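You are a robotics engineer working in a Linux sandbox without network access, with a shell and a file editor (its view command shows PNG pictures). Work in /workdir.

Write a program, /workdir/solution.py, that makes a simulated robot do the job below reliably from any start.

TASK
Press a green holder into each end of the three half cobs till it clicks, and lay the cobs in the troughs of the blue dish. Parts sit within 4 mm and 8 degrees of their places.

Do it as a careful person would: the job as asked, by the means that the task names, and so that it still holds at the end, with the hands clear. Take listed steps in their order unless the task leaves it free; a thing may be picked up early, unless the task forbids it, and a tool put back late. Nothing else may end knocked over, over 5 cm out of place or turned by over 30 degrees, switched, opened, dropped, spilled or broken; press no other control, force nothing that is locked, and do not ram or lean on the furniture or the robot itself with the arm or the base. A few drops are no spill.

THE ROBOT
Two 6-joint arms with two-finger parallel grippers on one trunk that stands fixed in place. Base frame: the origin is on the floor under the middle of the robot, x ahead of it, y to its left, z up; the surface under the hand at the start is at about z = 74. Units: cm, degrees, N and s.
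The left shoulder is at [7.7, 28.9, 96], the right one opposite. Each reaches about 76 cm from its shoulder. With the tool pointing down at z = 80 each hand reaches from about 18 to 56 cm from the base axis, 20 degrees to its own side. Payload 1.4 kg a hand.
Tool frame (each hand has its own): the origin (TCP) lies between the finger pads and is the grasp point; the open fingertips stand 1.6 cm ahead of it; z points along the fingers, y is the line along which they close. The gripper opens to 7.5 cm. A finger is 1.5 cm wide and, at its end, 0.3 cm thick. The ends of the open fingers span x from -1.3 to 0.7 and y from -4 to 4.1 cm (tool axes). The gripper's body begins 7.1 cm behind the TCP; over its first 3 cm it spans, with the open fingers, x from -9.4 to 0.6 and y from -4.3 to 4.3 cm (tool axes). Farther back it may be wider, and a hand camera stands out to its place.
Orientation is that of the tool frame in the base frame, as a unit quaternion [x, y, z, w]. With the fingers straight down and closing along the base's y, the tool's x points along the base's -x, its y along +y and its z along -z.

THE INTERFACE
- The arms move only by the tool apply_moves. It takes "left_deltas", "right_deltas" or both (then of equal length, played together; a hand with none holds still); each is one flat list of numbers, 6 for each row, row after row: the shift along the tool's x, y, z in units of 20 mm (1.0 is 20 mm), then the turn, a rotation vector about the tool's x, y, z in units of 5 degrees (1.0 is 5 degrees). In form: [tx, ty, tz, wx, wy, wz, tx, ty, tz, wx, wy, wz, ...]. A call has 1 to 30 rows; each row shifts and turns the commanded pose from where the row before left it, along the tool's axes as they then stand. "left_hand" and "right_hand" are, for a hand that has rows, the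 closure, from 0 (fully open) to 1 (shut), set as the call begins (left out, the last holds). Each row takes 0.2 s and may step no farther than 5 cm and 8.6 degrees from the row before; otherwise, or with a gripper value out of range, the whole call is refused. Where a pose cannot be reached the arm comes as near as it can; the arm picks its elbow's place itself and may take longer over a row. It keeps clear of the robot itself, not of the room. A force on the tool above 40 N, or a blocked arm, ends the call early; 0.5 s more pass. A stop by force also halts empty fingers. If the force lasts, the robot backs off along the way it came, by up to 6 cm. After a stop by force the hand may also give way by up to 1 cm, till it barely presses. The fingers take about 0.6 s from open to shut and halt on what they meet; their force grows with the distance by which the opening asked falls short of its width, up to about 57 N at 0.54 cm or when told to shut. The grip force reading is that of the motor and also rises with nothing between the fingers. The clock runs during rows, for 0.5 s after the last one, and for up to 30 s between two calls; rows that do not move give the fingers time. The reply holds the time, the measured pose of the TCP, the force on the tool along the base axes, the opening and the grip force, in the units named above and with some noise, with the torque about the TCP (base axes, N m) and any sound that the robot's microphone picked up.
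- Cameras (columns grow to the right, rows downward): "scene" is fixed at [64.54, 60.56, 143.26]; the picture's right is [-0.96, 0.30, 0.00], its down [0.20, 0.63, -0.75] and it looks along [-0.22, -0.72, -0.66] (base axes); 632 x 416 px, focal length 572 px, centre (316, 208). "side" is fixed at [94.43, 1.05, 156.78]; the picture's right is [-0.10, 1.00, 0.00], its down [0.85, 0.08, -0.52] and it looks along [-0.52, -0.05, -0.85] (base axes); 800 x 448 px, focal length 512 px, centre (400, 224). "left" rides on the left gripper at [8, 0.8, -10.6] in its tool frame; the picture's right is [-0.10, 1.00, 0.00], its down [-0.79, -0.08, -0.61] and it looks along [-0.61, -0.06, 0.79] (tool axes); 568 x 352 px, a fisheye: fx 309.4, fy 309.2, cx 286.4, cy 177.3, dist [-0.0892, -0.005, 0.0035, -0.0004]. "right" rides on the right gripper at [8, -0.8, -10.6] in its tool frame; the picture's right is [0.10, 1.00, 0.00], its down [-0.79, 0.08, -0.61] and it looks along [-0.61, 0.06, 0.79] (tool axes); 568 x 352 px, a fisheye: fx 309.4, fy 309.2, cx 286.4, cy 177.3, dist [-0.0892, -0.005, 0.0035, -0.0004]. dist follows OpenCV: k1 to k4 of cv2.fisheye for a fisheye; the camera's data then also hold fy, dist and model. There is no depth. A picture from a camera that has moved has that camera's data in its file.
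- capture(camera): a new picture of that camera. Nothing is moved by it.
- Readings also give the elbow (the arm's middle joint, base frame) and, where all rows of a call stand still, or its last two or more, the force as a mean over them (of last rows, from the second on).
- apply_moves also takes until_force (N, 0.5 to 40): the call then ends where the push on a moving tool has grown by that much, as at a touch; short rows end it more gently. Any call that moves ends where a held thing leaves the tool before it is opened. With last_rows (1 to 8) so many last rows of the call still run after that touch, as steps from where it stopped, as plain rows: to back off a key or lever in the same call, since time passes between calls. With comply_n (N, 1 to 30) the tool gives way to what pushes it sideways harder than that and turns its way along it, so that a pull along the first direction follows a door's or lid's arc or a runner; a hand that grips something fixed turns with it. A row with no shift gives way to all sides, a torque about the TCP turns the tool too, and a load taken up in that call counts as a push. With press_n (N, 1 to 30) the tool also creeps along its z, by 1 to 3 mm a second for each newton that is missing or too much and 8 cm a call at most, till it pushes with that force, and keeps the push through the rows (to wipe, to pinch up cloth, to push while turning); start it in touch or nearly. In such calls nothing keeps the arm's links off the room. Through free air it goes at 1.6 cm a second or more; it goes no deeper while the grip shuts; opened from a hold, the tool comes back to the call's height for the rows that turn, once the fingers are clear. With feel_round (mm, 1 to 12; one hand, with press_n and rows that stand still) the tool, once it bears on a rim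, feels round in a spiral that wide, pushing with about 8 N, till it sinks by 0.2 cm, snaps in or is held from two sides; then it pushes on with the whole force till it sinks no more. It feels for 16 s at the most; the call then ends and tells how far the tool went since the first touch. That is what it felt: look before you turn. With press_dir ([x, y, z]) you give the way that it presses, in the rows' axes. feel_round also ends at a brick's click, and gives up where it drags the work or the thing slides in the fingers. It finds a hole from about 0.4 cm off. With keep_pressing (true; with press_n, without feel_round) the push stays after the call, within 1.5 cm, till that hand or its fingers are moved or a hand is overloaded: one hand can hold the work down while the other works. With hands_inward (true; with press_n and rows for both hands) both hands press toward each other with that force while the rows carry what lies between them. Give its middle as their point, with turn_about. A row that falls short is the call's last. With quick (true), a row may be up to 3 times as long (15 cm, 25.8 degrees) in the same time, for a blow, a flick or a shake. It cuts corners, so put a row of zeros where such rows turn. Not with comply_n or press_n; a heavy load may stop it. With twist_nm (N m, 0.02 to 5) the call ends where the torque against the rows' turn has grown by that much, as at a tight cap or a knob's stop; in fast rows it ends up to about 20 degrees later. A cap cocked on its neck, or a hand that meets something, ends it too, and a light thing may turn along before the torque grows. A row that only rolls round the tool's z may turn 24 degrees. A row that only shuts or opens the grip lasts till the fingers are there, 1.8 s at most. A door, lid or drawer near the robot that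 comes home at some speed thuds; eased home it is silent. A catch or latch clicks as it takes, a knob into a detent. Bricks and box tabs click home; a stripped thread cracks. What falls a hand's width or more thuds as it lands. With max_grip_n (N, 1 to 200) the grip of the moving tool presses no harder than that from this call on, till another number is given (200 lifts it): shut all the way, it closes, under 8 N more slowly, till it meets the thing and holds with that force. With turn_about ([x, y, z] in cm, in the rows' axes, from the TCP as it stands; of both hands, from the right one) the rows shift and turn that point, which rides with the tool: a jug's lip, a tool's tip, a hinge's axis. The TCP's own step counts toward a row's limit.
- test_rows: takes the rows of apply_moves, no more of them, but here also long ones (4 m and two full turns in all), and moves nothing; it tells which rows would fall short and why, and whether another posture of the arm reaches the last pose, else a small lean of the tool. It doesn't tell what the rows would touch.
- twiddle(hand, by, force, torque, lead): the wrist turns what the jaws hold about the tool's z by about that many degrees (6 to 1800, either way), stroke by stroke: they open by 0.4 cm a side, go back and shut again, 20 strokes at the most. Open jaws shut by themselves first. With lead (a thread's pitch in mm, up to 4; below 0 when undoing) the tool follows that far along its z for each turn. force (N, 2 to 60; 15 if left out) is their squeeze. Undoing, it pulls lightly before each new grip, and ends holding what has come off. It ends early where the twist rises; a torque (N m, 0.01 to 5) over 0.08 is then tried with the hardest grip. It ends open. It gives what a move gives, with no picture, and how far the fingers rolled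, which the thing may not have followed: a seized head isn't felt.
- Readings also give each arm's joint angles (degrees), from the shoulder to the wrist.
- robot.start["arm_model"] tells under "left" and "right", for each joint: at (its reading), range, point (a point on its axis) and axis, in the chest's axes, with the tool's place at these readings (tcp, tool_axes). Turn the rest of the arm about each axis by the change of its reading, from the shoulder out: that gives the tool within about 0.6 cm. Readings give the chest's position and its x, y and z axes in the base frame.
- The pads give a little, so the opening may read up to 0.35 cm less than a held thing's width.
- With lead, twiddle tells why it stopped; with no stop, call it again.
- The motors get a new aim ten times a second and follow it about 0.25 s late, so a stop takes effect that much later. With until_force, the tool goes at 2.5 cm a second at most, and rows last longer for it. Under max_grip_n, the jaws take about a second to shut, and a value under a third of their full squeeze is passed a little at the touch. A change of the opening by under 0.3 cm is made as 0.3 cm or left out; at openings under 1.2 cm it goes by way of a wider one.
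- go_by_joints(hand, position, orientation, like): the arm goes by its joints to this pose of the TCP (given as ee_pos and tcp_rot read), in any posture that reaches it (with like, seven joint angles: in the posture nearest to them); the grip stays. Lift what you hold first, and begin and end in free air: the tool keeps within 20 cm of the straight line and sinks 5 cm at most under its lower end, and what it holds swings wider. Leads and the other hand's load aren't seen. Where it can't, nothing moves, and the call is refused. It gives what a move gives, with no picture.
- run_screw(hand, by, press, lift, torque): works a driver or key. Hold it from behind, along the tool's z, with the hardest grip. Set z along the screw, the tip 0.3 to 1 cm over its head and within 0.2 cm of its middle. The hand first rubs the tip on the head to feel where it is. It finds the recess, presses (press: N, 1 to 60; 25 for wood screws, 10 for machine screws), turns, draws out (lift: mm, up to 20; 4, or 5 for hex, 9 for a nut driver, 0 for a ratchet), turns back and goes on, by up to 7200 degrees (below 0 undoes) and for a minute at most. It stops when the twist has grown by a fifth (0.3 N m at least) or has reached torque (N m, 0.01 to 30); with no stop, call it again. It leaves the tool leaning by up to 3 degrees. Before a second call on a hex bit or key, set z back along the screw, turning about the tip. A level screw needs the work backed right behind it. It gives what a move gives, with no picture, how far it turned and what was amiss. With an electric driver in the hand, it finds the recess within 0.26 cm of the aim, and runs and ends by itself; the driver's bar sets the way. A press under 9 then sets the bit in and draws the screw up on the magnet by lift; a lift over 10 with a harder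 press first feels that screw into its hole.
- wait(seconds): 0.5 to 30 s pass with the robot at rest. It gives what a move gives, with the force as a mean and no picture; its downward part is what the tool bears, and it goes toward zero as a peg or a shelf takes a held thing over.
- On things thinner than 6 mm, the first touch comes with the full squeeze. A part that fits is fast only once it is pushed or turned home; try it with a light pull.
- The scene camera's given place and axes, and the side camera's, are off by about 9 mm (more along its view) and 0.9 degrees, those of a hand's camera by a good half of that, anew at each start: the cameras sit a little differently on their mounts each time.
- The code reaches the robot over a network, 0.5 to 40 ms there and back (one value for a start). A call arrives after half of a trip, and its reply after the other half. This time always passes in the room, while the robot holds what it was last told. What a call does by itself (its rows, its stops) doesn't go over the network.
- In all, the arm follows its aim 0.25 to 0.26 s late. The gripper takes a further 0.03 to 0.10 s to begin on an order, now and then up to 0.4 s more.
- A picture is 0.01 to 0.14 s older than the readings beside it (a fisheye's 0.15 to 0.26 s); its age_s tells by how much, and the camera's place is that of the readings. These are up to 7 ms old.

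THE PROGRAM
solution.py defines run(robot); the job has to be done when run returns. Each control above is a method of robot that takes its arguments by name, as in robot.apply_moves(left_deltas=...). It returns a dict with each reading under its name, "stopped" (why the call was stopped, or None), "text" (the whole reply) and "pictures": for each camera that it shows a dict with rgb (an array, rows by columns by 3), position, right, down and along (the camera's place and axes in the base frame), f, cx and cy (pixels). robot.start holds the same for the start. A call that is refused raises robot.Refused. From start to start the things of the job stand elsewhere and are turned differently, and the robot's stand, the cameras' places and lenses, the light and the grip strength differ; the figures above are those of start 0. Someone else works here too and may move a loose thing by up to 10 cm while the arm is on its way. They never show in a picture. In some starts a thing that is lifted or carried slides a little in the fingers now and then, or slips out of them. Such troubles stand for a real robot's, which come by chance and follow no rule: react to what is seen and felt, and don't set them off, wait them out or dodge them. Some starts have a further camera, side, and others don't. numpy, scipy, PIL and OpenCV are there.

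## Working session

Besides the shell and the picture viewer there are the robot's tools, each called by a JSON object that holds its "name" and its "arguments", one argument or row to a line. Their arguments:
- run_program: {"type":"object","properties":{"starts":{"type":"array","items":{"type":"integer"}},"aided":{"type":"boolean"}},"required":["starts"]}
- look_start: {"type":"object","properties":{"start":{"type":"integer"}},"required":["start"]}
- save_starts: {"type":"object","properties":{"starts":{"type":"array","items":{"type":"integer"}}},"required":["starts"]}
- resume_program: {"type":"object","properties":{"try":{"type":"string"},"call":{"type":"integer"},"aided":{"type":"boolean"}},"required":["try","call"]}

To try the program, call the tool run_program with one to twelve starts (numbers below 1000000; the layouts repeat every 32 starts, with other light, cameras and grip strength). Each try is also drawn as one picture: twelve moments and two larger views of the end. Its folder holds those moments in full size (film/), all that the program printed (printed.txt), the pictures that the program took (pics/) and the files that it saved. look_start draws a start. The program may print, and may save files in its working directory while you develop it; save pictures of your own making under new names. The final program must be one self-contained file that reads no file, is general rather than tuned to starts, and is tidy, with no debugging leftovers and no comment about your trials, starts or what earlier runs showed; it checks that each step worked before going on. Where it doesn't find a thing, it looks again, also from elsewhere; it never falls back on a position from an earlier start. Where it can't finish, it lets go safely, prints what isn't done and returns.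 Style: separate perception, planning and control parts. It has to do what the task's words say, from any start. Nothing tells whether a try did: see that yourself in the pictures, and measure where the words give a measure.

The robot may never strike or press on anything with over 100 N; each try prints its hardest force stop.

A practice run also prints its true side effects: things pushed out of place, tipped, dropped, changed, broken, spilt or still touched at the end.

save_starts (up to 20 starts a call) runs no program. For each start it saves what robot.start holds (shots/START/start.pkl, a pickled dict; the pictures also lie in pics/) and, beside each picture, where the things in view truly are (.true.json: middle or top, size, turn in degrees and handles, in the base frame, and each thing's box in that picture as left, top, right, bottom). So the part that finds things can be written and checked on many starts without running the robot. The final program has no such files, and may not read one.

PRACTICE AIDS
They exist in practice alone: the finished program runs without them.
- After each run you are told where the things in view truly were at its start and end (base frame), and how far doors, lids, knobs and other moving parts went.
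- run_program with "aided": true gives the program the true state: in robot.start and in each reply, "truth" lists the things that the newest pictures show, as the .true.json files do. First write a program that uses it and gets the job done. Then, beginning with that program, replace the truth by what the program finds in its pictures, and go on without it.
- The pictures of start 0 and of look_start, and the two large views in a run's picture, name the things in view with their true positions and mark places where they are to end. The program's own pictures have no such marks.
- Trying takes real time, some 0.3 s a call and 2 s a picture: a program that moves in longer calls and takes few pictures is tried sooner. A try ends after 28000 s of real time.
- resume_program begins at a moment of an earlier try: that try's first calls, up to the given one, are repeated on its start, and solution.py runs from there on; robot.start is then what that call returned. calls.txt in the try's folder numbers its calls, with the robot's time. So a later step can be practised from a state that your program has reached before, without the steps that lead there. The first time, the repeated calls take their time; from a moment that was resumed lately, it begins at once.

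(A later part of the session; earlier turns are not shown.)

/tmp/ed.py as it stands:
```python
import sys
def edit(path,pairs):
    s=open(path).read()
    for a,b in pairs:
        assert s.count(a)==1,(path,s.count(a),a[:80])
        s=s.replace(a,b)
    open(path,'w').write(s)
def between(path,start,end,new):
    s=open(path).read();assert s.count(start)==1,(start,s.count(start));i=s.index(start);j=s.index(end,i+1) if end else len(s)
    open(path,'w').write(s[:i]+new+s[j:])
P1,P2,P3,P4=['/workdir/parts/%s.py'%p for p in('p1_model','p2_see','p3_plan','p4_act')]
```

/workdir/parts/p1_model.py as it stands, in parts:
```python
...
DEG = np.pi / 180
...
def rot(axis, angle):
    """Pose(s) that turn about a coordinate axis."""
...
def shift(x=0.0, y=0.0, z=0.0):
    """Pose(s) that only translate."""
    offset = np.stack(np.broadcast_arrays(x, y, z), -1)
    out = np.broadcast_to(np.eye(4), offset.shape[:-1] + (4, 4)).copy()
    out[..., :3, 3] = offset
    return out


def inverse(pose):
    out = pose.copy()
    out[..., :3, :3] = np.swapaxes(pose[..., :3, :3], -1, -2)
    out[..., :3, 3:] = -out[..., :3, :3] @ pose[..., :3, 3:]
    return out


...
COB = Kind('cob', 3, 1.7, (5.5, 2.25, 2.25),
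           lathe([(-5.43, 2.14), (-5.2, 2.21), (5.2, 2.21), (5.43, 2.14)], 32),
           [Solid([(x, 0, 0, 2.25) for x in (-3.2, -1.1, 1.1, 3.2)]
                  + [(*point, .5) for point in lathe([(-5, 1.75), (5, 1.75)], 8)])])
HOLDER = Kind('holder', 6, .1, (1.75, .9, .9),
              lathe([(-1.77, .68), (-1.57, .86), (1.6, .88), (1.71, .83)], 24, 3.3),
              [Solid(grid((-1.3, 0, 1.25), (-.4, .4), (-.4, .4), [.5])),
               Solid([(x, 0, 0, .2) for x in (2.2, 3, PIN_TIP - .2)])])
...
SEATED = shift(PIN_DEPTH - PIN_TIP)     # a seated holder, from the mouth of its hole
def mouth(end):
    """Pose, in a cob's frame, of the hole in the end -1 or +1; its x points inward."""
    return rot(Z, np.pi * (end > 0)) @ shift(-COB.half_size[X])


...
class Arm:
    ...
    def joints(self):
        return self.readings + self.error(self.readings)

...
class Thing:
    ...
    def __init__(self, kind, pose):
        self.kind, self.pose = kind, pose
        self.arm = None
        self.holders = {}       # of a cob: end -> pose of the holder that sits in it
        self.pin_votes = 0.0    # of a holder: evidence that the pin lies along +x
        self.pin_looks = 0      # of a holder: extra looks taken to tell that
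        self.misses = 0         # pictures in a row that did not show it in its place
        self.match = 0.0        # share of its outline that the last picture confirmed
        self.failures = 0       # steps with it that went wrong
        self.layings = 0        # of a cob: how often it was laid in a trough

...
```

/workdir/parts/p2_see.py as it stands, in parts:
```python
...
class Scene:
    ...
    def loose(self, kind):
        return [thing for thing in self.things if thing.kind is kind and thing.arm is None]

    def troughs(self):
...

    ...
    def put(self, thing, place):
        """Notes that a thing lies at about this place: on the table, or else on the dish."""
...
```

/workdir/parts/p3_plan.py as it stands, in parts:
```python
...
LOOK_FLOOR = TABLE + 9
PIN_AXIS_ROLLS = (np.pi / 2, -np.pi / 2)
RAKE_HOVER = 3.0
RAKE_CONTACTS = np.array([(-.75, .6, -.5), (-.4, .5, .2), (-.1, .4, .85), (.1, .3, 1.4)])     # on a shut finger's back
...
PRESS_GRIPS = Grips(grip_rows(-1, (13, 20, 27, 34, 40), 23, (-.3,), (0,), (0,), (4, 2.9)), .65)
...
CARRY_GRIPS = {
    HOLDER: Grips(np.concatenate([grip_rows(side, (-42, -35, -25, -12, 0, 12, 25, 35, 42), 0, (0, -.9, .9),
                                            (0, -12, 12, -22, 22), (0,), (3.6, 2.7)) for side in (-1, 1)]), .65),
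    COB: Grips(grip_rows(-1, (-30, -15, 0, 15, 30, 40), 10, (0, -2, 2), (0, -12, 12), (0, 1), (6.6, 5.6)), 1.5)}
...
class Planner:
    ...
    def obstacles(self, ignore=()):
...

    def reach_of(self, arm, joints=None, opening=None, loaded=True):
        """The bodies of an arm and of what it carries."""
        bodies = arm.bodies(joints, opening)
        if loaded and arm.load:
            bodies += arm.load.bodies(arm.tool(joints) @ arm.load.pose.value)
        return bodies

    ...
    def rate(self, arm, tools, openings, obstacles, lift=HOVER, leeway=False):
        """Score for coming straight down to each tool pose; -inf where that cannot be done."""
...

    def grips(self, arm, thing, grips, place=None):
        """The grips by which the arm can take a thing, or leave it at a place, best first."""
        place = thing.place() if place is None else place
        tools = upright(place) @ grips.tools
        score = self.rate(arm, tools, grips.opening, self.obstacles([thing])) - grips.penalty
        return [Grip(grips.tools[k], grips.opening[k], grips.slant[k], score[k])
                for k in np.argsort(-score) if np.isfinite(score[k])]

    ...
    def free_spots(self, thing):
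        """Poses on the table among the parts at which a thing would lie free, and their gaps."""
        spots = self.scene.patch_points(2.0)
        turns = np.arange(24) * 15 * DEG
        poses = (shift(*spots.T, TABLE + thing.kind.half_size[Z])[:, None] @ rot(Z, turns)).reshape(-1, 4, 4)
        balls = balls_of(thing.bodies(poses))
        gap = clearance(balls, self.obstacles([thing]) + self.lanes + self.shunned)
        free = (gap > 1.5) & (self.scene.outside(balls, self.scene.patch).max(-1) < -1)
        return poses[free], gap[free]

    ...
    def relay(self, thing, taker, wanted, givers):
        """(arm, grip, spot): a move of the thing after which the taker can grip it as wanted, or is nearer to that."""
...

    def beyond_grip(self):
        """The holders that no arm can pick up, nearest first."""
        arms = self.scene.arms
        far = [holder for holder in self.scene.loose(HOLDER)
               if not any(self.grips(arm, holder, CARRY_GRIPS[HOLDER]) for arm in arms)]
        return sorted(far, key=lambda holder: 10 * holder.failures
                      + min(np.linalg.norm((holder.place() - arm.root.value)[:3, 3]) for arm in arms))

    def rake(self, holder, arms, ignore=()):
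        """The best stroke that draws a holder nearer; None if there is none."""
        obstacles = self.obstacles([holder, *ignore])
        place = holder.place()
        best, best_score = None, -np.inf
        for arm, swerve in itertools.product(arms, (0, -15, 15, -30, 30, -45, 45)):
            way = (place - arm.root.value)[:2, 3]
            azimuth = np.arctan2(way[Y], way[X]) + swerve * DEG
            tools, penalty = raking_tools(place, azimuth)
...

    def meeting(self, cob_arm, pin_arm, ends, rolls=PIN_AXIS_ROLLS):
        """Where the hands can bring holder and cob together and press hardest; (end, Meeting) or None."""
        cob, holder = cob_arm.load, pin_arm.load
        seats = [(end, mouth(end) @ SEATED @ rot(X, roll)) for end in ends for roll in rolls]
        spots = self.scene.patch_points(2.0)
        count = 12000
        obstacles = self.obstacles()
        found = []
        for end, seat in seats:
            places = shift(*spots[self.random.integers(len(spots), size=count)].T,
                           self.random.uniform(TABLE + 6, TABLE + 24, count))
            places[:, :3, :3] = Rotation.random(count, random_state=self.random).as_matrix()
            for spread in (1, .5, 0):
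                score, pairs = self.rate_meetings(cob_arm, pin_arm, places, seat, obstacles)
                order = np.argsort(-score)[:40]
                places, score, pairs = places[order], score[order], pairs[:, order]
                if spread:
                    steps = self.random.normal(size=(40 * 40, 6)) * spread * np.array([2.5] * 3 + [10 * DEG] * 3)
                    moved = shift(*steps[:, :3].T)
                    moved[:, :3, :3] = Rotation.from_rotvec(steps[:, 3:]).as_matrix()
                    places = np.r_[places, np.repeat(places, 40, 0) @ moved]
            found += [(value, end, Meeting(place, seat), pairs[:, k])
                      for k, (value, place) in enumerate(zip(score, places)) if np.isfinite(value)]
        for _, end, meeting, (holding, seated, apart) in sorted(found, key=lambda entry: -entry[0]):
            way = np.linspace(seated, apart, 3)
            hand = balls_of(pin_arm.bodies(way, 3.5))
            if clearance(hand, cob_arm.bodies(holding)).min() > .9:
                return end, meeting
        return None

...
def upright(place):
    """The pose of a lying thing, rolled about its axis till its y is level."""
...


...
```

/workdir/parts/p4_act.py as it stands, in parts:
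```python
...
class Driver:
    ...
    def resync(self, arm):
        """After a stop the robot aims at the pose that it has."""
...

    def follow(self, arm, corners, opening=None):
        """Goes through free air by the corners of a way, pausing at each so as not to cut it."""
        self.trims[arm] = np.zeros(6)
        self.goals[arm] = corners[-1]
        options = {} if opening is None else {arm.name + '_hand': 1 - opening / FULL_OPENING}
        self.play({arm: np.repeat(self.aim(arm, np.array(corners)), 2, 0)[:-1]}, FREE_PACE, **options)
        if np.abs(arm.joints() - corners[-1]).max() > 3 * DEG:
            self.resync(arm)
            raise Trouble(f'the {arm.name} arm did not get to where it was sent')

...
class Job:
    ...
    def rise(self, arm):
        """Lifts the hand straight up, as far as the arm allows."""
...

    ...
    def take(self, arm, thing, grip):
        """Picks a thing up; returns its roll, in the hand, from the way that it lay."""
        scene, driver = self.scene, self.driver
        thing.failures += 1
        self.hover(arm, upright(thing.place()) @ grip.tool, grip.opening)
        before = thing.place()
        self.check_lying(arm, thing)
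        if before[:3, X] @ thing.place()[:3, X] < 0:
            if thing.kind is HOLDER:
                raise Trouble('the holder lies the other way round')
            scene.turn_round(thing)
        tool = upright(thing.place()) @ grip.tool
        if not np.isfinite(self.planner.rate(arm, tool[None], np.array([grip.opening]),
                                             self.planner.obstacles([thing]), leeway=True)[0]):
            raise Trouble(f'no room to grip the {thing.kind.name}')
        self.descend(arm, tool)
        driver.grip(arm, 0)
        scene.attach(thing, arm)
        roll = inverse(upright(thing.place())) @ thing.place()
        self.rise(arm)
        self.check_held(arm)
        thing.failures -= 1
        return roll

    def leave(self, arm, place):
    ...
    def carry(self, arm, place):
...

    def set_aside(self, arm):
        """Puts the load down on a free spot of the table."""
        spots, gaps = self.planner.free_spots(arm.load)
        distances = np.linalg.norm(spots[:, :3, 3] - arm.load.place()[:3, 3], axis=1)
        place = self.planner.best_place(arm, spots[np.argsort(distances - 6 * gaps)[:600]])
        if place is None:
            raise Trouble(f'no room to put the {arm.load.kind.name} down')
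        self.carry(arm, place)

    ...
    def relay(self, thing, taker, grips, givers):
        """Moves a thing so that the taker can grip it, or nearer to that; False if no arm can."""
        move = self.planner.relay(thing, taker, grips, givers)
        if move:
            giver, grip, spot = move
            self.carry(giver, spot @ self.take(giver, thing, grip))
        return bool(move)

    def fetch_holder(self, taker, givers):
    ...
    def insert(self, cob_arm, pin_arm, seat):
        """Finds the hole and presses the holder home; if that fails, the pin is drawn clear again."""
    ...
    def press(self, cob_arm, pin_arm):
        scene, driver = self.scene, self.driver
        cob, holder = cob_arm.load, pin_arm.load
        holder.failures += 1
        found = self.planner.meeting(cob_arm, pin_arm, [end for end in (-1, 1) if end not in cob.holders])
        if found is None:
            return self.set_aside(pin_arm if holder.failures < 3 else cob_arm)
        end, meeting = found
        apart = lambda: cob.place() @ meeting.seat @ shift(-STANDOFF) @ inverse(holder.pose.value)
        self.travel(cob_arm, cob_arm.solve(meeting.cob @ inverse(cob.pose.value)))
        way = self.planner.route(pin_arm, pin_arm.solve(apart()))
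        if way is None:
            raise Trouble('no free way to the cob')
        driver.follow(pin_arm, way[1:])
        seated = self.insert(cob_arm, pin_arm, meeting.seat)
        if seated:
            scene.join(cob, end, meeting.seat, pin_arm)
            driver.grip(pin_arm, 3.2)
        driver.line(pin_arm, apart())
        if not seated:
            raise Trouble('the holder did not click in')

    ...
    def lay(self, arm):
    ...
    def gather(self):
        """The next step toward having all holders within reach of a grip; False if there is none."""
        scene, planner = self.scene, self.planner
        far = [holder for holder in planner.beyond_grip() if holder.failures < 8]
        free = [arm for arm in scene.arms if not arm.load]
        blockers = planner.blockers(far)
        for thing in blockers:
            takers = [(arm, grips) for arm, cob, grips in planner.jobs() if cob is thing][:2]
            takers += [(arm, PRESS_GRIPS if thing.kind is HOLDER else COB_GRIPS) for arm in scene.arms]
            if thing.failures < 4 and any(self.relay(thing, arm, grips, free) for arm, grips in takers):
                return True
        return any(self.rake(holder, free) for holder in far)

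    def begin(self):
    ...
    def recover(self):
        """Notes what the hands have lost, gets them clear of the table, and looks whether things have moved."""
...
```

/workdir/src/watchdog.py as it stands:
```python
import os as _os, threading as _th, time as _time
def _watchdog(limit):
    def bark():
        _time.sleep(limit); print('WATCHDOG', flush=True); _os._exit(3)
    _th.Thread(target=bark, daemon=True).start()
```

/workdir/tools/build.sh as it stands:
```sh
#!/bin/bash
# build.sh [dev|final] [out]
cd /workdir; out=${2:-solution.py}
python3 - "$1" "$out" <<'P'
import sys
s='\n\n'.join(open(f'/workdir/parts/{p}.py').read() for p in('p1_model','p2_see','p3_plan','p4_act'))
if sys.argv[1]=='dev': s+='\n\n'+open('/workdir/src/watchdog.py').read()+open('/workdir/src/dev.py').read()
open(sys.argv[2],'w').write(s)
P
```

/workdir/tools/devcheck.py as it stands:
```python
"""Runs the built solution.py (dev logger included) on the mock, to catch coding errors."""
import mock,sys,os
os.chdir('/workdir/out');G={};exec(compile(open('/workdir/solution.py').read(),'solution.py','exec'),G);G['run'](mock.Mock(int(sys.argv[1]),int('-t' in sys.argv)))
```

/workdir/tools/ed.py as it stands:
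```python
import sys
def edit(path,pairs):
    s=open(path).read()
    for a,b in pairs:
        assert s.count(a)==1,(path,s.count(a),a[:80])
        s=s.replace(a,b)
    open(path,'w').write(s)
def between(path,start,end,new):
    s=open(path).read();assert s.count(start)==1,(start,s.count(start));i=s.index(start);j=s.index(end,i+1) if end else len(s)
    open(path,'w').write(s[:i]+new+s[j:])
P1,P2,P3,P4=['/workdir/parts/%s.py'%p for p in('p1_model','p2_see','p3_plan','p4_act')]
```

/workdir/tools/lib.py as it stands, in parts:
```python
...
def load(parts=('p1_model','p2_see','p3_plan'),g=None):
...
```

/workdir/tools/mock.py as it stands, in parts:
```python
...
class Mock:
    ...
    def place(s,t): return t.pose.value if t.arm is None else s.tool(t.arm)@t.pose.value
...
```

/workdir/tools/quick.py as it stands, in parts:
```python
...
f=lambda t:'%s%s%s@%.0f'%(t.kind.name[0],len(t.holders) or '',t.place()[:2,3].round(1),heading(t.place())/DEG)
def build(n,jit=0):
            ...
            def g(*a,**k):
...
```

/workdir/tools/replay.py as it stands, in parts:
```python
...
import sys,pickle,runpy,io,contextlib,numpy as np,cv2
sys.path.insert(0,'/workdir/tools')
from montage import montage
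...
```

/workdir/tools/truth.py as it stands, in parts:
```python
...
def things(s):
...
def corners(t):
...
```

```bash
cd /workdir && cat tools/quick.py; grep -n "def \|^class " parts/p2_see.py
```

```text
"""Planning only: perfect perception and control.  quick.py N.. [-v] [-m (real meetings)] [-jK (jitter seed)]"""
import os
os.environ['OMP_NUM_THREADS']=os.environ['OPENBLAS_NUM_THREADS']='1'
from lib import *
load(('p1_model','p2_see','p3_plan','p4_act'),globals());cv2.setNumThreads(1)
from truth import things as truth_things
KIND={'corn dish':DISH,'half corn cob':COB,'corn holder':HOLDER}
f=lambda t:'%s%s%s@%.0f'%(t.kind.name[0],len(t.holders) or '',t.place()[:2,3].round(1),heading(t.place())/DEG)
def build(n,jit=0):
    st=pickle.load(open(f'/workdir/shots/{n%32}/start.pkl','rb'));job=Job(type('R',(),dict(start=st))());sc=job.scene;tr=truth_things(n%32);r=job.r=np.random.default_rng(n+100*jit)
    J=shift(*r.normal(size=2)*.5) if jit else np.eye(4)
    for k in(DISH,COB,HOLDER):
        for t in tr:
            if KIND.get(t['name']) is k:
                T=J@shift(*t['centre'][:2],TABLE+k.half_size[2])@rot(Z,(t['yaw']+180*(k is HOLDER))*DEG);th=sc.lacks(k)[0];sc.missing.remove(th);sc.things.append(th);sc.put(th,T@shift(-1.1) if k is HOLDER else T)
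    assert not sc.missing
    if jit:
        for a in sc.arms: a.zero.value=r.normal(size=6)*ZERO_SPREAD
    D=sc.dish.place()[:2,3];L=[t for t in tr if t['name']=='leaflet' and np.linalg.norm(t['centre'][:2]-D)<35]
    sc.map_patch();sc.wall_off(J@shift(*L[0]['centre'][:2],74)@rot(Z,L[0]['yaw']*DEG)@shift(y=-9.65) if L else sc.dish_ahead()@shift(y=13.5))
    for a in sc.arms: a.readings=rest(a)-a.error(rest(a));job.driver.resync(a)
    job.surveyed=True;return job
def trial(n,jit=0,verbose=False,meet=False):
    import io,contextlib,traceback
    job=build(n,jit);sc,dr,r=job.scene,job.driver,job.r;log=[];t0=time.time()
    def play(corners,pace=0,**o):
        for a in corners:
            q=dr.goals[a]
            for _ in range(3): a.readings=q-a.error(a.readings)
            dr.aims[a]=a.readings
        for a in sc.arms:
            if a.name+'_hand' in o: a.opening=7.5*(1-o[a.name+'_hand'])
        return ''
    dr.play=play;job.check_lying=job.check_held=lambda *a:None;job.insert=lambda *a:True;dr.capture=sc.observe=lambda *a:None
    at=sc.attach
    def attach(t,a): a.opening=2*t.kind.half_size[1]-.08;at(t,a)
    sc.attach=attach
    def hunt():
        sc.things+=sc.missing;sc.missing=[]
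    job.hunt=hunt
    drag=job.rake
    def d(h,*a):
        P=h.place()
        if not drag(h,*a): return False
        Q=h.place();s=r.uniform(.7,1.1);sc.put(h,shift(*(P+(Q-P)*s)[:3,3])@rot(Z,heading(P)+r.normal()*.2));log.append('dr')
        if verbose: print('rake',P[:2,3].round(1),f(h),'%.0fs'%(time.time()-t0))
        return True
    job.rake=d
    for h in sc.loose(HOLDER): h.pin_votes=3
    if not meet:
        def press(c,p): e=1 if -1 in c.load.holders else -1;sc.join(c.load,e,mouth(e)@SEATED,p);p.opening=3.2
        job.press=press
    for name in('take','press','lay','set_aside','carry'):
        def wrap(fn,name):
            def g(*a,**k):
                log.append(name[:2]+''.join(x.name[0].upper() for x in a if isinstance(x,Arm))[:1]+''.join(x.kind.name[0] for x in a if isinstance(x,Thing)))
                if verbose: print(name,*[x.name if isinstance(x,Arm) else f(x) if isinstance(x,Thing) else 'slant%.0f sc%.1f'%(x.slant,x.score) if isinstance(x,Grip) else x[:2,3].round(1) if name=='carry' else '' for x in a],'%.0fs'%(time.time()-t0),flush=True)
                return fn(*a,**k)
            return g
        setattr(job,name,wrap(getattr(job,name),name))
    buf=io.StringIO()
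    try:
        with contextlib.redirect_stdout(sys.stdout if verbose else buf): job.run()
    except Exception: traceback.print_exc()
    good=sum(sc.is_done(c) for c in sc.loose(COB))==3;T=[l.replace('Trouble: ','') for l in buf.getvalue().split('\n') if l.startswith('Tr')]
    print(n,'OK' if good else 'FAIL','%.0fs'%(time.time()-t0),{k:sum(l.startswith(k) and l.endswith(e) for l in log) for k,e in(('dr',''),('ca',''),('se',''))},'cobs',*[l[2] for l in log if l[:2]=='ta' and l[-1]=='c'],{x:T.count(x) for x in T},flush=True)
    if not good: print('    ',*map(f,sc.things),flush=True)
    return job
if __name__=='__main__':
    jit=[int(a[2:]) for a in sys.argv if a[:2]=='-j']
    for n in [int(a) for a in sys.argv[1:] if a.isdigit()]: trial(n,*jit[:1],verbose='-v' in sys.argv,meet='-m' in sys.argv)
17:def spread(lengths, degrees):
33:def camera_pose(data):
39:def sample(image, pixels):
47:class Picture:
50:    def __init__(self, camera, data):
65:    def balanced(rgb):
72:    def is_close_up(self, thing):
76:    def project(self, points):
85:    def pixels(self, points):
88:    def within(self, pixels):
92:    def shows(self, kind, pixels):
95:    def contour(self, kind, place):
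118:    def edges(self, kind, pixels, normals, reach):
135:    def dark_spot(self, face):
150:    def gradients(self, points):
154:    def thin_line(self, points):
166:def on_outline(kind, local):
175:class Edges:
184:    def weights(self, close_up):
193:class Filter:
196:    def __init__(self):
200:    def add(self, value, deviation):
206:    def loosen(self, unknown, deviation, keep=1.0):
212:    def chain(self, place, slopes, unknown):
219:    def update(self, measure, rounds):
234:    def save(self):
237:    def restore(self, saved):
243:class Scene:
246:    def __init__(self, start):
268:    def read(self, reply):
273:    def picture(self, camera, data):
285:    def other(self, arm):
288:    def loose(self, kind):
291:    def troughs(self):
294:    def misfit(self, cob):
300:    def is_done(self, cob):
304:    def free_troughs(self, cob):
309:    def put(self, thing, place):
320:    def attach(self, thing, arm):
331:    def detach(self, arm):
336:    def join(self, cob, end, seat, arm):
342:    def turn_round(self, cob):
347:    def unsettle(self, thing):
351:    def lose(self, thing):
359:    def place_robot(self, picture):
374:    def placed(self, tools):
379:    def screen(self, picture, placed, thing, skip=None):
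386:    def marks(self, picture, tools):
398:    def find_holes(self, picture):
411:    def trace(self, picture, kind, place, slopes, screen, roughness, shrink):
434:    def age(self, picture):
442:    def evidence(self, picture, holes, shrink, tally, doubted):
461:    def observe(self, picture):
484:    def observe_load(self, picture, thing):
495:    def find_pin(self, picture, holder):
515:    def colour_share(self, kind, pictures, points):
529:    def search(self, kind, pictures):
559:    def lacks(self, kind):
562:    def take_up(self, kind, place, pictures):
577:    def find(self, pictures, kinds=(DISH, COB, HOLDER)):
592:    def confirm(self, pictures, things):
605:    def is_double(self, thing):
611:    def start_over(self):
618:    def outside(points, region):
622:    def dish_ahead(self):
627:    def around_dish(self):
632:    def patch_points(self, step):
637:    def map_patch(self):
648:    def find_leaflet(self, pictures):
667:    def wall_off(self, foot):
677:def read_pose(reply, arm):
```

```bash
cd /workdir && cat > tools/farmap.py <<'E'
"""farmap.py LAYOUT [cobs]: which far places of a holder the planner can recover."""
from quick import *
n=int(sys.argv[1]);job=build(n);sc,pl=job.scene,job.planner
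H=sc.loose(HOLDER);h=H[0];keep=[sc.dish,h]
if 'cobs' in sys.argv:
    for c,t in zip(sc.loose(COB)[:2],sorted(sc.troughs(),key=lambda t:-t[1,3])):
        sc.put(c,t);c.holders={e:mouth(e)@SEATED for e in(-1,1)};keep.append(c)
sc.things=keep;D=sc.dish.place();print(f(sc.dish))
def chain(depth=0):
    best=max([g[0].score for a in sc.arms for g in[pl.grips(a,h,CARRY_GRIPS[HOLDER])] if g],default=None)
    if best is not None: return 'G123'[depth] if best>-1 else 'gabc'[depth]
    if depth==3: return '-'
    r=pl.rake(h,sc.arms)
    if r is None: return 'Xxxx'[depth]
    sc.put(h,shift(*.9*r.pull)@h.place());return chain(depth+1)
for x in(-10,-12,-14,-16):
    row=[]
    for y in(-6,-3,0,3,6,9,12):
        s=''
        for yaw in(0,45,90,135):
            sc.put(h,D@shift(x,y,-.15)@rot(Z,yaw*DEG));d=min(np.linalg.norm((h.place()-a.root.value)[:2,3]) for a in sc.arms);s+=chain()
        row.append('%s:%.0f'%(s,d))
    print(x,*row,flush=True)
E
cd tools && timeout 550 python3 farmap.py 15
```

```text
d[59.2 -6. ]@-133
-10 GGGG:61 gGGG:64 gggg:67 gX1g:69 XX11:70 XXXX:71 XXXX:73
-12 GGGG:62 ggGG:64 11gg:67 1111:70 a111:72 XXXX:73 XXXX:74
-14 GGGG:62 ggGG:65 11gg:68 1111:71 1111:73 X2XX:75 XXXX:76
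-16 GGGG:63 g1GG:66 11gg:69 1111:71 aaXX:74 XXXX:77 XXXX:78
```

```bash
cd /workdir && python3 - <<'E'
import sys;sys.path.insert(0,'tools')
import numpy as np
from truth import things
out=[]
for n in range(32):
    T=things(n);d=[t for t in T if t['name']=='corn dish'][0];a=np.radians(d['yaw']);R=np.array([[np.cos(a),np.sin(a)],[-np.sin(a),np.cos(a)]])
    s=''
    for t in T:
        if t['name']=='corn holder':
            p=np.array(t['centre'][:2]);D=min(np.linalg.norm(p-(6,y)) for y in(30,-30));l=R@(p-d['centre'][:2])
            if D>64: s+=' (%.0f,%.0f)D%.0f'%(*l,D)
    print(n,np.round(d['centre'][:2]),round(d['yaw']),s)
E
```

```text
0 [52. -9.] -138  (-22,9)D74
1 [56. -1.] -127  (-21,9)D72
2 [ 52. -12.] -135  (-22,-3)D64 (-21,7)D72
3 [53. -4.] -134  (-25,-2)D64 (-11,5)D66 (-19,3)D67
4 [54. -2.] -136  (-22,-2)D64 (-19,6)D70
5 [57. -2.] -135  (-24,2)D71
6 [ 54. -10.] -128  (-19,-1)D64 (-21,6)D71
7 [53. -1.] -126  (-18,5)D65
8 [53. -5.] -135  (-22,-1)D65
9 [56. -2.] -131  (-11,9)D70 (-22,-1)D65
10 [53. -2.] -132  (-22,4)D68
11 [50. -9.] -133 
12 [49. -7.] -134  (-23,5)D67
13 [38. 40.] -92 
14 [50. 36.] -86 
15 [59. -6.] -133  (-22,-2)D70 (-14,6)D73
16 [ 48. -10.] -134  (-24,7)D70
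17 [52. -5.] -145  (-26,2)D72
18 [46. 33.] -92 
19 [54. -3.] -136  (-11,7)D68 (-22,9)D74
20 [62.  6.] -137  (-11,-1)D65 (-18,-0)D69
21 [52. -4.] -133  (-25,1)D66 (-15,5)D65
22 [46. 39.] -90 
23 [ 54. -11.] -134  (-20,-3)D64 (-12,4)D65 (-21,7)D74
24 [53. -5.] -137  (-19,5)D70
25 [55. -1.] -139  (-21,-2)D66 (-14,2)D66
26 [61.  4.] -140  (-22,-6)D68 (-15,-4)D65 (-15,4)D72
27 [57.  2.] -144  (-19,-3)D67
28 [56. -1.] -129  (-23,-2)D65 (-23,6)D71
29 [55. -3.] -138  (-19,3)D69
30 [51. -3.] -133  (-17,4)D64
31 [40. 43.] -90 
```

```bash
cd /workdir && sed -n 305,357p parts/p2_see.py; cat src/dev.py | head -100; grep -n "Trouble" -B4 -A5 runs/019_start19/log.txt runs/019_start26/log.txt | cut -c1-240
```

```text
        others = [body for thing in self.things if thing.arm is None and thing not in (cob, self.dish)
                  for body in thing.bodies()]
        return [trough for trough in self.troughs() if clearance(transform(trough, COB.solids[0].balls), others) > 0]

    def put(self, thing, place):
        """Notes that a thing lies at about this place: on the table, or else on the dish."""
        thing.arm, thing.misses = None, 0
        local = inverse(self.dish.place()) @ place
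        on_dish = thing is not self.dish and (abs(local[:2, 3]) < DISH.half_size[:2]).all()
        height = TABLE + thing.kind.half_size[Z] + on_dish * (TROUGHS[0][Z, 3] + DISH.half_size[Z] - COB.half_size[Z])
        roll = inverse(upright(place)) @ place if thing.kind is COB else np.eye(4)
        thing.holders = {end: roll @ seat for end, seat in thing.holders.items()}
        thing.pose.value = shift(*place[:2, 3], height) @ rot(Z, heading(place))
        self.filter.loosen(thing.pose, PROPPED_SPREAD if on_dish else LYING_SPREAD, 0)

    def attach(self, thing, arm):
        """Notes that the arm's fingers have centred a thing between them; a holder that seems thick lay on an edge."""
        held = inverse(arm.tool()) @ thing.place()
        axis, across = unit(held[:3, X] * (1, 0, 1)), np.array([0, np.sign(held[Y, Y]), 0])
        pose = shift(held[X, 3], 0, held[Z, 3])
        pose[:3, :3] = np.c_[axis, across, np.cross(axis, across)]
        if thing.kind is HOLDER and arm.opening > 2 * HOLDER.half_size[Y] + .1:
            pose = pose @ rot(X, np.pi / 4)
        thing.pose.value, thing.arm, arm.load = pose, arm, thing
        self.filter.loosen(thing.pose, GRIPPED_SPREAD, 0)

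    def detach(self, arm):
        thing, arm.load = arm.load, None
        self.put(thing, thing.place())
        return thing

    def join(self, cob, end, seat, arm):
        """Notes that the holder in an arm's hand now sits in the cob."""
        cob.holders[end] = seat
        self.things.remove(arm.load)
        arm.load = None

    def turn_round(self, cob):
        """Swaps the names of a cob's ends."""
        cob.holders = {-end: rot(Z, np.pi) @ seat for end, seat in cob.holders.items()}
        self.put(cob, cob.place() @ rot(Z, np.pi))

    def unsettle(self, thing):
        """Allows that a lying thing may have moved a little, so that the next picture places it anew."""
        self.filter.loosen(thing.pose, NUDGED_SPREAD)

    def lose(self, thing):
        if thing.arm:
            self.detach(thing.arm)
        self.things.remove(thing)
        self.missing.append(thing)

    # ---- refining it by a picture

import pickle as _pk, traceback as _tb
np.set_printoptions(precision=2, suppress=True, linewidth=220)
_KIND = {'corn dish': DISH, 'half corn cob': COB, 'corn holder': HOLDER}


class _Rec:
    def __init__(s, robot):
        s.r = robot; s.start = robot.start; s.Refused = robot.Refused; s.log = []; s.last = robot.start
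        s.log.append(('start', {}, s.strip(robot.start)))
    def strip(s, d):
        o = dict(d); o['pictures'] = {c: dict(p, rgb=cv2.imencode('.png', p['rgb'])[1]) for c, p in d.get('pictures', {}).items()}
        return o
    def __getattr__(s, n):
        def f(**k):
            d = getattr(s.r, n)(**k); s.last = dict(s.last, **d); s.log.append((n, k, s.strip(d)))
            for l in d.get('text', '').split('\n'):
                if l.startswith('heard') or l.startswith('stopped') or 'short' in l or 'reach' in l: print('   !', len(s.log) - 1, l[:200])
            return d
        return f


def _truth(rec, thing):
    T = [t for t in rec.last.get('truth', []) if _KIND.get(t['name']) is thing.kind]
    if not T: return ''
    c = (thing.place() @ shift(1.1 * (thing.kind is HOLDER)))[:3, 3]
    t = min(T, key=lambda t: np.linalg.norm(t['centre'] - c))
    return f" true-est {t['centre'] - c}"


def _instrument(job, rec, after=None):
    sc = job.scene
    def nm(a):
        if isinstance(a, Arm): return a.name[0].upper()
        if isinstance(a, Thing): return a.kind.name[0] + str(a.pose.slot.start // 6) + str(a.place()[:2, 3].round(0))
        if isinstance(a, Grip): return 'slant%.0f/open%.1f/sc%.1f' % (a.slant, a.opening, a.score)
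        return ''
    def wrap(o, name, post=None, pre=True):
        f = getattr(o, name)
        def g(*a, **k):
            if pre: print('%d t%.0f' % (len(rec.log), rec.last['time']), name, *filter(None, map(nm, a)), flush=True)
            try: return f(*a, **k)
            finally:
                if post: post(*a)
        setattr(o, name, g)
    for n in ('take', 'press', 'lay', 'rake', 'set_aside', 'carry', 'recover', 'review'): wrap(job, n)
    show = lambda *a: print('   things', ' '.join('%s%s' % (nm(t), 'v%.1f' % t.pin_votes if t.kind is HOLDER else '') for t in sc.things), 'missing', [t.kind.name for t in sc.missing])
    at = sc.attach
    def attach(t, a): at(t, a); print('   attach', t.pose.value[[0, 2], 3], 't%.1f' % np.degrees(np.arcsin(t.pose.value[2, 0])))
    sc.attach = attach
    wrap(job, 'survey', show); wrap(job, 'hunt', show)
    wrap(job, 'check_lying', lambda a, t, *_: print('   lying', len(rec.log) - 1, t.kind.name, 'm%.2f' % t.match, 'v%.2f' % t.pin_votes if t.kind is HOLDER else '', _truth(rec, t), 'misfit %.2f %.1f' % tuple(sc.misfit(t) / np.array([1, DEG])) if len(t.holders) == 2 else ''), False)
    wrap(job, 'check_held', lambda a: a.load and (a.load.kind is COB or sc.other(a).load) and print('   held', len(rec.log) - 1, a.load.kind.name, 'm%.2f' % a.load.match, 'w%.2f' % a.opening, a.load.pose.value[[0, 2], 3], 't%.1f' % np.degrees(np.arcsin(a.load.pose.value[2, 0])), _truth(rec, a.load), 'hole', *job.hole, *(['other m%.2f' % sc.other(a).load.match] if sc.other(a).load else [])), False)
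    push = Press.push
    def p(self, f, d):
        r = push(self, f, d); TR.append('%.0f:%.2f' % (f, r[0]) + ('(%.1f,%.1f)' % tuple(r[1:]) if np.hypot(*r[1:]) > .15 or f == 0 else '')); return r
    Press.push = p; TR = []
    def flush(*a):
        if TR: print('   push', *TR); TR.clear()
    lu = job.line_up
    job.line_up = lambda *a: (flush(), lu(*a))
    wrap(job, 'insert', flush, False)
    st = job.driver.settle
    def settle(a, tol):
        n = len(rec.log)
        try: st(a, tol)
        finally:
            if len(rec.log) - n > 5: print('   settle', n, len(rec.log) - n, (a.tool() - a.tool(job.driver.goals[a]))[:3, 3], np.degrees(job.driver.trims[a]).round(1))
    job.driver.settle = settle; job.hole = []
    fh = sc.find_holes
    def holes(pic):
        r = fh(pic); job.hole = [(px - pic.pixels((c.place() @ mouth(e))[None, :3, 3])[0]).round(1) for c, e, px in r] if getattr(job, 'hp', None) is not pic else job.hole; job.hp = pic; return r
    sc.find_holes = holes


def run(robot):
    _watchdog(2400)
    rec = _Rec(robot); job = Job(rec); _instrument(job, rec); t0 = _time.process_time()
    import contextlib
    with open('log.txt', 'w', buffering=1) as f, contextlib.redirect_stdout(f):
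        try: job.run()
        except Exception: print('CRASH', _tb.format_exc())
    L = open('log.txt').read().split('\n')
    print('cpu %.0f' % (_time.process_time() - t0), 'snaps', sum('heard: snap' in l for l in L), [l[:70] for l in L if l[:5] in ('Troub', 'Done.', 'Not d', 'CRASH')][:8])
    _pk.dump(rec.log, open('rec.pkl', 'wb'))
runs/019_start19/log.txt-52-   lying 200 cob m1.00   true-est [ 0.45  0.31 -0.08] misfit 0.06 1.2
runs/019_start19/log.txt-53-201 t329 rake h17[67. -2.]
runs/019_start19/log.txt-54-   lying 203 holder m1.00 v1.84  true-est [ 0.49  0.23 -0.01] 
runs/019_start19/log.txt-55-   lying 211 holder m0.15 v0.00  true-est [0.12 2.36 0.  ] 
runs/019_start19/log.txt:56:Trouble: a holder is not where it was
runs/019_start19/log.txt-57-212 t351 recover
runs/019_start19/log.txt-58-216 t351 hunt
runs/019_start19/log.txt-59-   things c11[58. -8.] c12[28. -6.] c13[40. -5.] h14[ 42. -15.]v4.3 h15[ 48. -20.]v0.7 h16[ 36. -25.]v1.5 d10[54. -3.] h17[63.  2.]v0.1 missing []
runs/019_start19/log.txt-60-226 t362 take L c12[28. -6.] slant15/open6.6/sc3.2
runs/019_start19/log.txt-61-   lying 228 cob m1.00   true-est [ 0.24  0.2  -0.05] 
--
runs/019_start26/log.txt-25-119 t206 carry R
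runs/019_start26/log.txt-26-   lying 127 holder m0.98 v2.35  true-est [ 0.25  0.18 -0.  ] 
runs/019_start26/log.txt-27-128 t220 take L c11[34. -3.] slant30/open6.6/sc3.2
runs/019_start26/log.txt-28-   lying 129 cob m0.97   true-est [0.21 0.24 0.05] 
runs/019_start26/log.txt:29:Trouble: a cob is not where it was
runs/019_start26/log.txt-30-130 t227 recover
runs/019_start26/log.txt-31-134 t227 take L c12[48. 18.] slant30/open6.6/sc3.2
runs/019_start26/log.txt-32-   lying 135 cob m0.99   true-est [ 0.14  0.36 -0.05] 
runs/019_start26/log.txt-33-   attach [-0.22  0.8 ] t29.9
runs/019_start26/log.txt-34-   held 142 cob m0.80 w4.46 [-0.38  0.94] t30.5  true-est [ 0.03  0.17 -0.01] hole [0.3 5.2]
```

```bash
cd /workdir && python3 - <<'E'
import pickle,numpy as np
np.set_printoptions(precision=1,suppress=True,linewidth=200)
L=pickle.load(open('runs/019_start15/rec.pkl','rb'))
for i in range(343,356):
    name,kw,r=L[i][:3]
    print(i,name,{k:(len(v)//6 if isinstance(v,list) else v) for k,v in kw.items()},r.get('time'),r.get('stopped'),np.array(r.get('left_joint angles',[])),np.array(r.get('left_ee_pos',[])),np.array(r.get('left_wrist_force',[])))
    if name=='apply_moves': print('     ',[l for l in r['text'].split('\n') if not l.startswith(('left_','right_','time','chest'))])
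E
```

```text
343 apply_moves {'left_deltas': 8, 'right_deltas': 8} 548.8 None [ 40.5  31.3   0.  109.7  20.1  44.4  49.3] [26.  -5.8 86.6] [1.2 0.1 0. ]
      ["left joints allow a turn about the tool's z of: [170.0, -70.0]", "right joints allow a turn about the tool's z of: [50.0, -190.0]"]
344 capture {'camera': 'left'} None None [] [] []
345 capture {'camera': 'right'} None None [] [] []
346 capture {'camera': 'scene'} None None [] [] []
347 capture {'camera': 'side'} None None [] [] []
348 apply_moves {'left_deltas': 12, 'right_deltas': 12} 553.1 None [ 40.5  31.3   0.  109.7  20.1  44.4  49.3] [26.  -5.8 86.6] [ 0.6 -0.5  0.1]
      ["left joints allow a turn about the tool's z of: [170.0, -70.0]", "right joints allow a turn about the tool's z of: [120.0, -130.0]"]
349 apply_moves {'left_hand': np.float64(0.4666666666666667), 'left_deltas': 13, 'right_deltas': 13} 556.3 None [ 49.3  68.5   0.   40.2  43.4  83.9 -10.6] [ 43.9 -15.4  80.2] [ 0.4 -1.1  0.1]
      ["left joints allow a turn about the tool's z of: [110.0, -130.0]", "right joints allow a turn about the tool's z of: [120.0, -130.0]"]
350 capture {'camera': 'left'} None None [] [] []
351 capture {'camera': 'right'} None None [] [] []
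352 capture {'camera': 'scene'} None None [] [] []
353 capture {'camera': 'side'} None None [] [] []
354 apply_moves {'left_hand': np.float64(0.4666666666666667), 'left_deltas': 3, 'right_deltas': 3} 558.1 None [ 49.3  66.9   0.   44.7  41.   83.4 -10.6] [ 43.3 -15.1  79.6] [ 2.5 -2.4 -0.9]
      ["left joints allow a turn about the tool's z of: [110.0, -130.0]", "right joints allow a turn about the tool's z of: [120.0, -130.0]"]
355 capture {'camera': 'left'} None None [] [] []
```

```bash
cd /workdir && python3 - <<'E'
import pickle,numpy as np
from scipy.spatial.transform import Rotation as R
np.set_printoptions(precision=2,suppress=True,linewidth=200)
L=pickle.load(open('runs/019_start15/rec.pkl','rb'))
def P(r,a):
    T=np.eye(4);T[:3,:3]=R.from_quat(r[a+'_tcp_rot']).as_matrix();T[:3,3]=r[a+'_ee_pos'];return T
C=P(L[0][2],'left')
for i,(name,kw,r) in enumerate(L):
    if name!='apply_moves': continue
    for row in np.reshape(kw['left_deltas'],(-1,6)):
        D=np.eye(4);D[:3,3]=row[:3]*2;D[:3,:3]=R.from_rotvec(np.radians(row[3:]*5)).as_matrix();C=C@D
    E=np.linalg.inv(C)@P(r,'left')
    if i in (5,20,111,200,311,343,348,349,354,356,357,358,360,362,363,366,390,400,433,434,436,450,485,500,515): print(i,E[:3,3],np.degrees(R.from_matrix(E[:3,:3]).as_rotvec()),np.array(r['left_joint angles']))
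E
```

```text
5 [ 0.2  -0.13 -0.08] [ 0.05  0.05 -0.12] [ 43.8  37.3   0.   89.6  23.4 111.3 -63.1]
20 [-0.06 -0.06 -0.08] [ 0.02 -0.5   0.22] [  0.1  -9.7   0.  108.4  67.3  89.9  -2. ]
111 [-0.09  0.05  0.03] [-0.08  0.01  0.31] [  0.1  -9.9   0.  106.5  69.   90.4  -1.7]
200 [0.   0.16 0.09] [-0.32  0.26 -0.2 ] [  7.5  48.5   0.   65.6  68.3  46.  -35.3]
311 [ 0.11 -0.03  0.22] [-0.03  0.41 -0.01] [ 36.7  46.9   0.   78.4  44.9 101.8  35. ]
343 [-0.27 -0.01  0.16] [-0.07 -0.23 -0.3 ] [ 40.5  31.3   0.  109.7  20.1  44.4  49.3]
348 [-0.27 -0.01  0.16] [-0.07 -0.23 -0.3 ] [ 40.5  31.3   0.  109.7  20.1  44.4  49.3]
349 [-0.49  0.05 -0.11] [-0.22 -0.08 -0.26] [ 49.3  68.5   0.   40.2  43.4  83.9 -10.6]
354 [0.17 0.29 0.4 ] [-0.09  0.56 -0.24] [ 49.3  66.9   0.   44.7  41.   83.4 -10.6]
356 [-0.32  0.17 -0.17] [ 0.05 -0.12  0.07] [ 49.4  69.3   0.   48.2  34.4  83.3 -10.5]
357 [-0.33  0.06 -0.13] [-0.1   0.15  0.02] [ 49.8  69.8   0.   47.2  34.9  83.8 -10. ]
358 [-0.19  0.11 -0.05] [0.01 0.07 0.05] [ 49.7  70.4   0.   48.1  33.4  83.8 -10. ]
360 [-0.35  0.12 -0.11] [-0.13 -0.13  0.07] [ 49.7  70.5   0.   47.5  33.5  83.8 -10. ]
362 [-0.09 -0.17  0.19] [0.09 0.29 0.16] [37.6 59.8  0.  46.6 64.5 89.9 -1.3]
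363 [-0.09 -0.16  0.19] [0.09 0.29 0.16] [37.6 59.8  0.  46.6 64.5 89.9 -1.2]
400 [0.03 0.12 0.31] [ 0.04  0.41 -0.03] [ 38.5  27.3   0.  132.1 -28.4  77.  -86.3]
433 [-0.19 -0.25  0.1 ] [-0.    0.25 -0.13] [  0.   -9.2   0.  106.6  68.6  90.5  -1.3]
434 [-0.26  0.11 -0.11] [-0.17  0.17 -0.32] [52.9 58.1  0.  58.7 42.1 86.2 -8.2]
436 [-0.36  0.06 -0.25] [-0.04 -0.21 -0.05] [52.8 62.1  0.  60.7 35.6 86.3 -7.9]
```

```bash
cd /workdir && cp -r parts src/parts_v3 && python3 - <<'E'
import sys;sys.path.insert(0,'/workdir/tools')
from ed import *
edit(P3,[
('''    def reach_of(self, arm,''','''    def laid_cobs(self):
        """The bodies that will stand in the dish when the job is done."""
        parts = [(COB, np.eye(4))] + [(HOLDER, mouth(end) @ SEATED) for end in (-1, 1)]
        return [(solid, trough @ local) for trough in self.scene.troughs() for kind, local in parts for solid in kind.solids]

    def reach_of(self, arm,'''),
('''    def grips(self, arm, thing, grips, place=None):''','''    def grips(self, arm, thing, grips, place=None, more_obstacles=()):'''),
('''        score = self.rate(arm, tools, grips.opening, self.obstacles([thing])) - grips.penalty
''','''        score = self.rate(arm, tools, grips.opening, [*self.obstacles([thing]), *more_obstacles]) - grips.penalty
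'''),
('''self.obstacles([thing]) + self.lanes + self.shunned)''','''self.obstacles([thing]) + self.laid_cobs() + self.lanes + self.shunned)'''),
])
between(P3,'    def beyond_grip(self):','    def rake(self, holder, arms','''    def ease_of_grip(self, holder, more_obstacles=()):
        """The score of the best grip by which any arm can pick a holder up."""
        return max((grip.score for arm in self.scene.arms
                    for grip in self.grips(arm, holder, CARRY_GRIPS[HOLDER], None, more_obstacles)), default=-np.inf)

    def beyond_grip(self):
        """The holders that no arm can pick up, at least once the dish is filled; nearest first."""
        far = [holder for holder in self.scene.loose(HOLDER) if np.isinf(self.ease_of_grip(holder, self.laid_cobs()))]
        return sorted(far, key=lambda holder: 10 * holder.failures
                      + min(np.linalg.norm((holder.place() - arm.root.value)[:3, 3]) for arm in self.scene.arms))

''')
edit(P4,[
('''        if np.abs(arm.joints() - corners[-1]).max() > 3 * DEG:
            self.resync(arm)
''','''        if np.abs(arm.joints() - corners[-1]).max() > 7 * DEG:
            self.goals[arm] = arm.joints()
'''),
('''        """Picks a thing up; returns its roll, in the hand, from the way that it lay."""
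''',''),
('''        roll = inverse(upright(thing.place())) @ thing.place()
        self.rise(arm)''','''        thing.roll = inverse(upright(thing.place())) @ thing.place()
        self.rise(arm)'''),
('''        thing.failures -= 1
        return roll
''','''        thing.failures -= 1
'''),
('''spots[np.argsort(distances - 6 * gaps)[:600]])''','''spots[np.argsort(distances - 6 * gaps)[:600]] @ arm.load.roll)'''),
('''            self.carry(giver, spot @ self.take(giver, thing, grip))
''','''            self.take(giver, thing, grip)
            self.carry(giver, spot @ thing.roll)
'''),
('''        return any(self.rake(holder, free) for holder in far)
''','''        return any(self.bring_in(holder, free) for holder in far)

    def bring_in(self, holder, arms):
        """Moves a holder from a poor place: by a grip if that is easy or nothing else will do, or else by raking."""
        lift = lambda: any(self.relay(holder, taker, PRESS_GRIPS, arms) for taker in self.scene.arms)
        return self.planner.ease_of_grip(holder) > 0 and lift() or self.rake(holder, arms) or lift()
'''),
('''        found = self.planner.meeting(cob_arm, pin_arm, [end for end in (-1, 1) if end not in cob.holders])
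''','''        ends = [end for end in (-1, 1) if end not in cob.holders]
        found = self.planner.meeting(cob_arm, pin_arm, ends) or self.planner.meeting(cob_arm, pin_arm, ends, ANY_ROLL)
'''),
])
edit(P3,[('''PIN_AXIS_ROLLS = (np.pi / 2, -np.pi / 2)
''','''CROSSED_ROLLS = np.radians([90, -90])   # of the holder against the cob; these keep the two hands best apart
ANY_ROLL = np.radians([45, 90, 135, -45, -90, -135])
'''),('rolls=PIN_AXIS_ROLLS','rolls=CROSSED_ROLLS')])
edit(P1,[('''        self.holders = {} ''','''        self.roll = np.eye(4)   # of a held thing: its pose, as it lay, from the upright one
        self.holders = {} ''')])
E
sed -n 455,495p parts/p2_see.py; cd tools && (timeout 560 python3 quick.py $(seq 0 15) > /tmp/q0.txt 2>&1 & timeout 560 python3 quick.py $(seq 16 31) > /tmp/q1.txt 2>&1; wait; cat /tmp/q0.txt /tmp/q1.txt)
```

```text
            place, slopes = placed[cob]
            point = (place @ mouth(end))[None, :3, 3]
            gradient = picture.gradients(point)[0].T
            yield (np.c_[gradient, np.cross(point, gradient)] @ (slopes - camera_slopes),
                   np.eye(2) / (HOLE_NOISE * np.linalg.norm(gradient[0])) ** 2, pixel - picture.pixels(point)[0])

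    def observe(self, picture):
        """Refines everything by a picture, and notes which things it confirms."""
        self.age(picture)
        holes, tally, doubted = self.find_holes(picture), {}, set()
        saved = self.filter.save()
        for _ in range(2):
            self.filter.restore(saved)
            self.filter.update(lambda shrink: self.evidence(picture, holes, shrink, tally, doubted), SHRINKING)
            wrong = {thing for thing, (matched, visible) in tally.items() if matched < .4 * visible and thing}
            if wrong <= doubted:
                break
            doubted |= wrong
        self.place_robot(picture)
        for thing in self.things:
            matched, visible = tally.get(thing, (0, 0))
            thing.match = matched / visible if visible >= 8 else np.nan
            if thing.match > .55:
                thing.misses = 0
                if thing.kind is HOLDER and thing.arm is None:
                    self.find_pin(picture, thing)
            elif thing.match < .3:
                thing.misses += 1

    def observe_load(self, picture, thing):
        """The same, but gives up the known place of a thing in the hand if it has clearly slid."""
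        self.age(picture)
        saved, before = self.filter.save(), thing.pose.value
        self.filter.loosen(thing.pose, SLIDING_SPREAD)
        self.observe(picture)
        slide = to_step(inverse(before) @ thing.pose.value)
        if np.linalg.norm(slide[:3]) < .2 and np.linalg.norm(slide[3:]) < 4 * DEG:
            self.filter.restore(saved)
            self.observe(picture)

    def find_pin(self, picture, holder):
0 OK 10s {'dr': 2, 'ca': 6, 'se': 0} cobs L R R R {}
1 OK 8s {'dr': 1, 'ca': 4, 'se': 1} cobs R L R R {}
2 OK 12s {'dr': 2, 'ca': 6, 'se': 0} cobs L R R R {}
3 OK 14s {'dr': 2, 'ca': 5, 'se': 0} cobs L L R R L {}
4 OK 11s {'dr': 1, 'ca': 5, 'se': 0} cobs R R L {}
5 OK 9s {'dr': 1, 'ca': 8, 'se': 1} cobs L R L L L R {}
6 OK 12s {'dr': 2, 'ca': 6, 'se': 0} cobs L R R R {}
7 OK 9s {'dr': 1, 'ca': 4, 'se': 0} cobs R R L {}
8 OK 4s {'dr': 0, 'ca': 5, 'se': 0} cobs R R L {}
9 OK 5s {'dr': 1, 'ca': 6, 'se': 1} cobs R R L L R {}
10 OK 9s {'dr': 1, 'ca': 5, 'se': 0} cobs R R L {}
11 OK 5s {'dr': 0, 'ca': 4, 'se': 1} cobs R R L R {}
12 OK 4s {'dr': 0, 'ca': 5, 'se': 0} cobs R R L {}
13 OK 7s {'dr': 0, 'ca': 6, 'se': 0} cobs L L L {}
14 OK 6s {'dr': 0, 'ca': 6, 'se': 0} cobs L L L {}
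15 OK 28s {'dr': 3, 'ca': 8, 'se': 1} cobs R R L L R {}
16 OK 4s {'dr': 0, 'ca': 5, 'se': 0} cobs R R L R {}
17 OK 7s {'dr': 1, 'ca': 6, 'se': 0} cobs L R R L {}
18 OK 6s {'dr': 0, 'ca': 6, 'se': 0} cobs L L L {}
19 OK 8s {'dr': 2, 'ca': 4, 'se': 0} cobs L R L R {}
20 OK 21s {'dr': 2, 'ca': 10, 'se': 2} cobs L L R R L L R {}
21 OK 8s {'dr': 1, 'ca': 6, 'se': 0} cobs R L L R {}
22 OK 7s {'dr': 0, 'ca': 6, 'se': 0} cobs L L L {}
23 OK 13s {'dr': 1, 'ca': 6, 'se': 1} cobs R R L R {}
24 OK 10s {'dr': 1, 'ca': 7, 'se': 0} cobs L R R R {}
25 OK 14s {'dr': 2, 'ca': 6, 'se': 0} cobs R L L R {}
26 OK 15s {'dr': 3, 'ca': 9, 'se': 2} cobs L L L R R L R {}
27 OK 8s {'dr': 1, 'ca': 6, 'se': 1} cobs L R R L R {}
28 OK 19s {'dr': 2, 'ca': 9, 'se': 1} cobs L L R R L L R {}
29 OK 10s {'dr': 1, 'ca': 6, 'se': 0} cobs R R L {}
30 OK 4s {'dr': 0, 'ca': 4, 'se': 0} cobs R R L {}
31 OK 7s {'dr': 0, 'ca': 7, 'se': 0} cobs L L L L {}
```

```bash
cd /workdir && tools/build.sh dev && timeout 300 python3 tools/devcheck.py 11 2>&1 | tail -3
```

```text
cpu 53 snaps 6 ['Done.']
```

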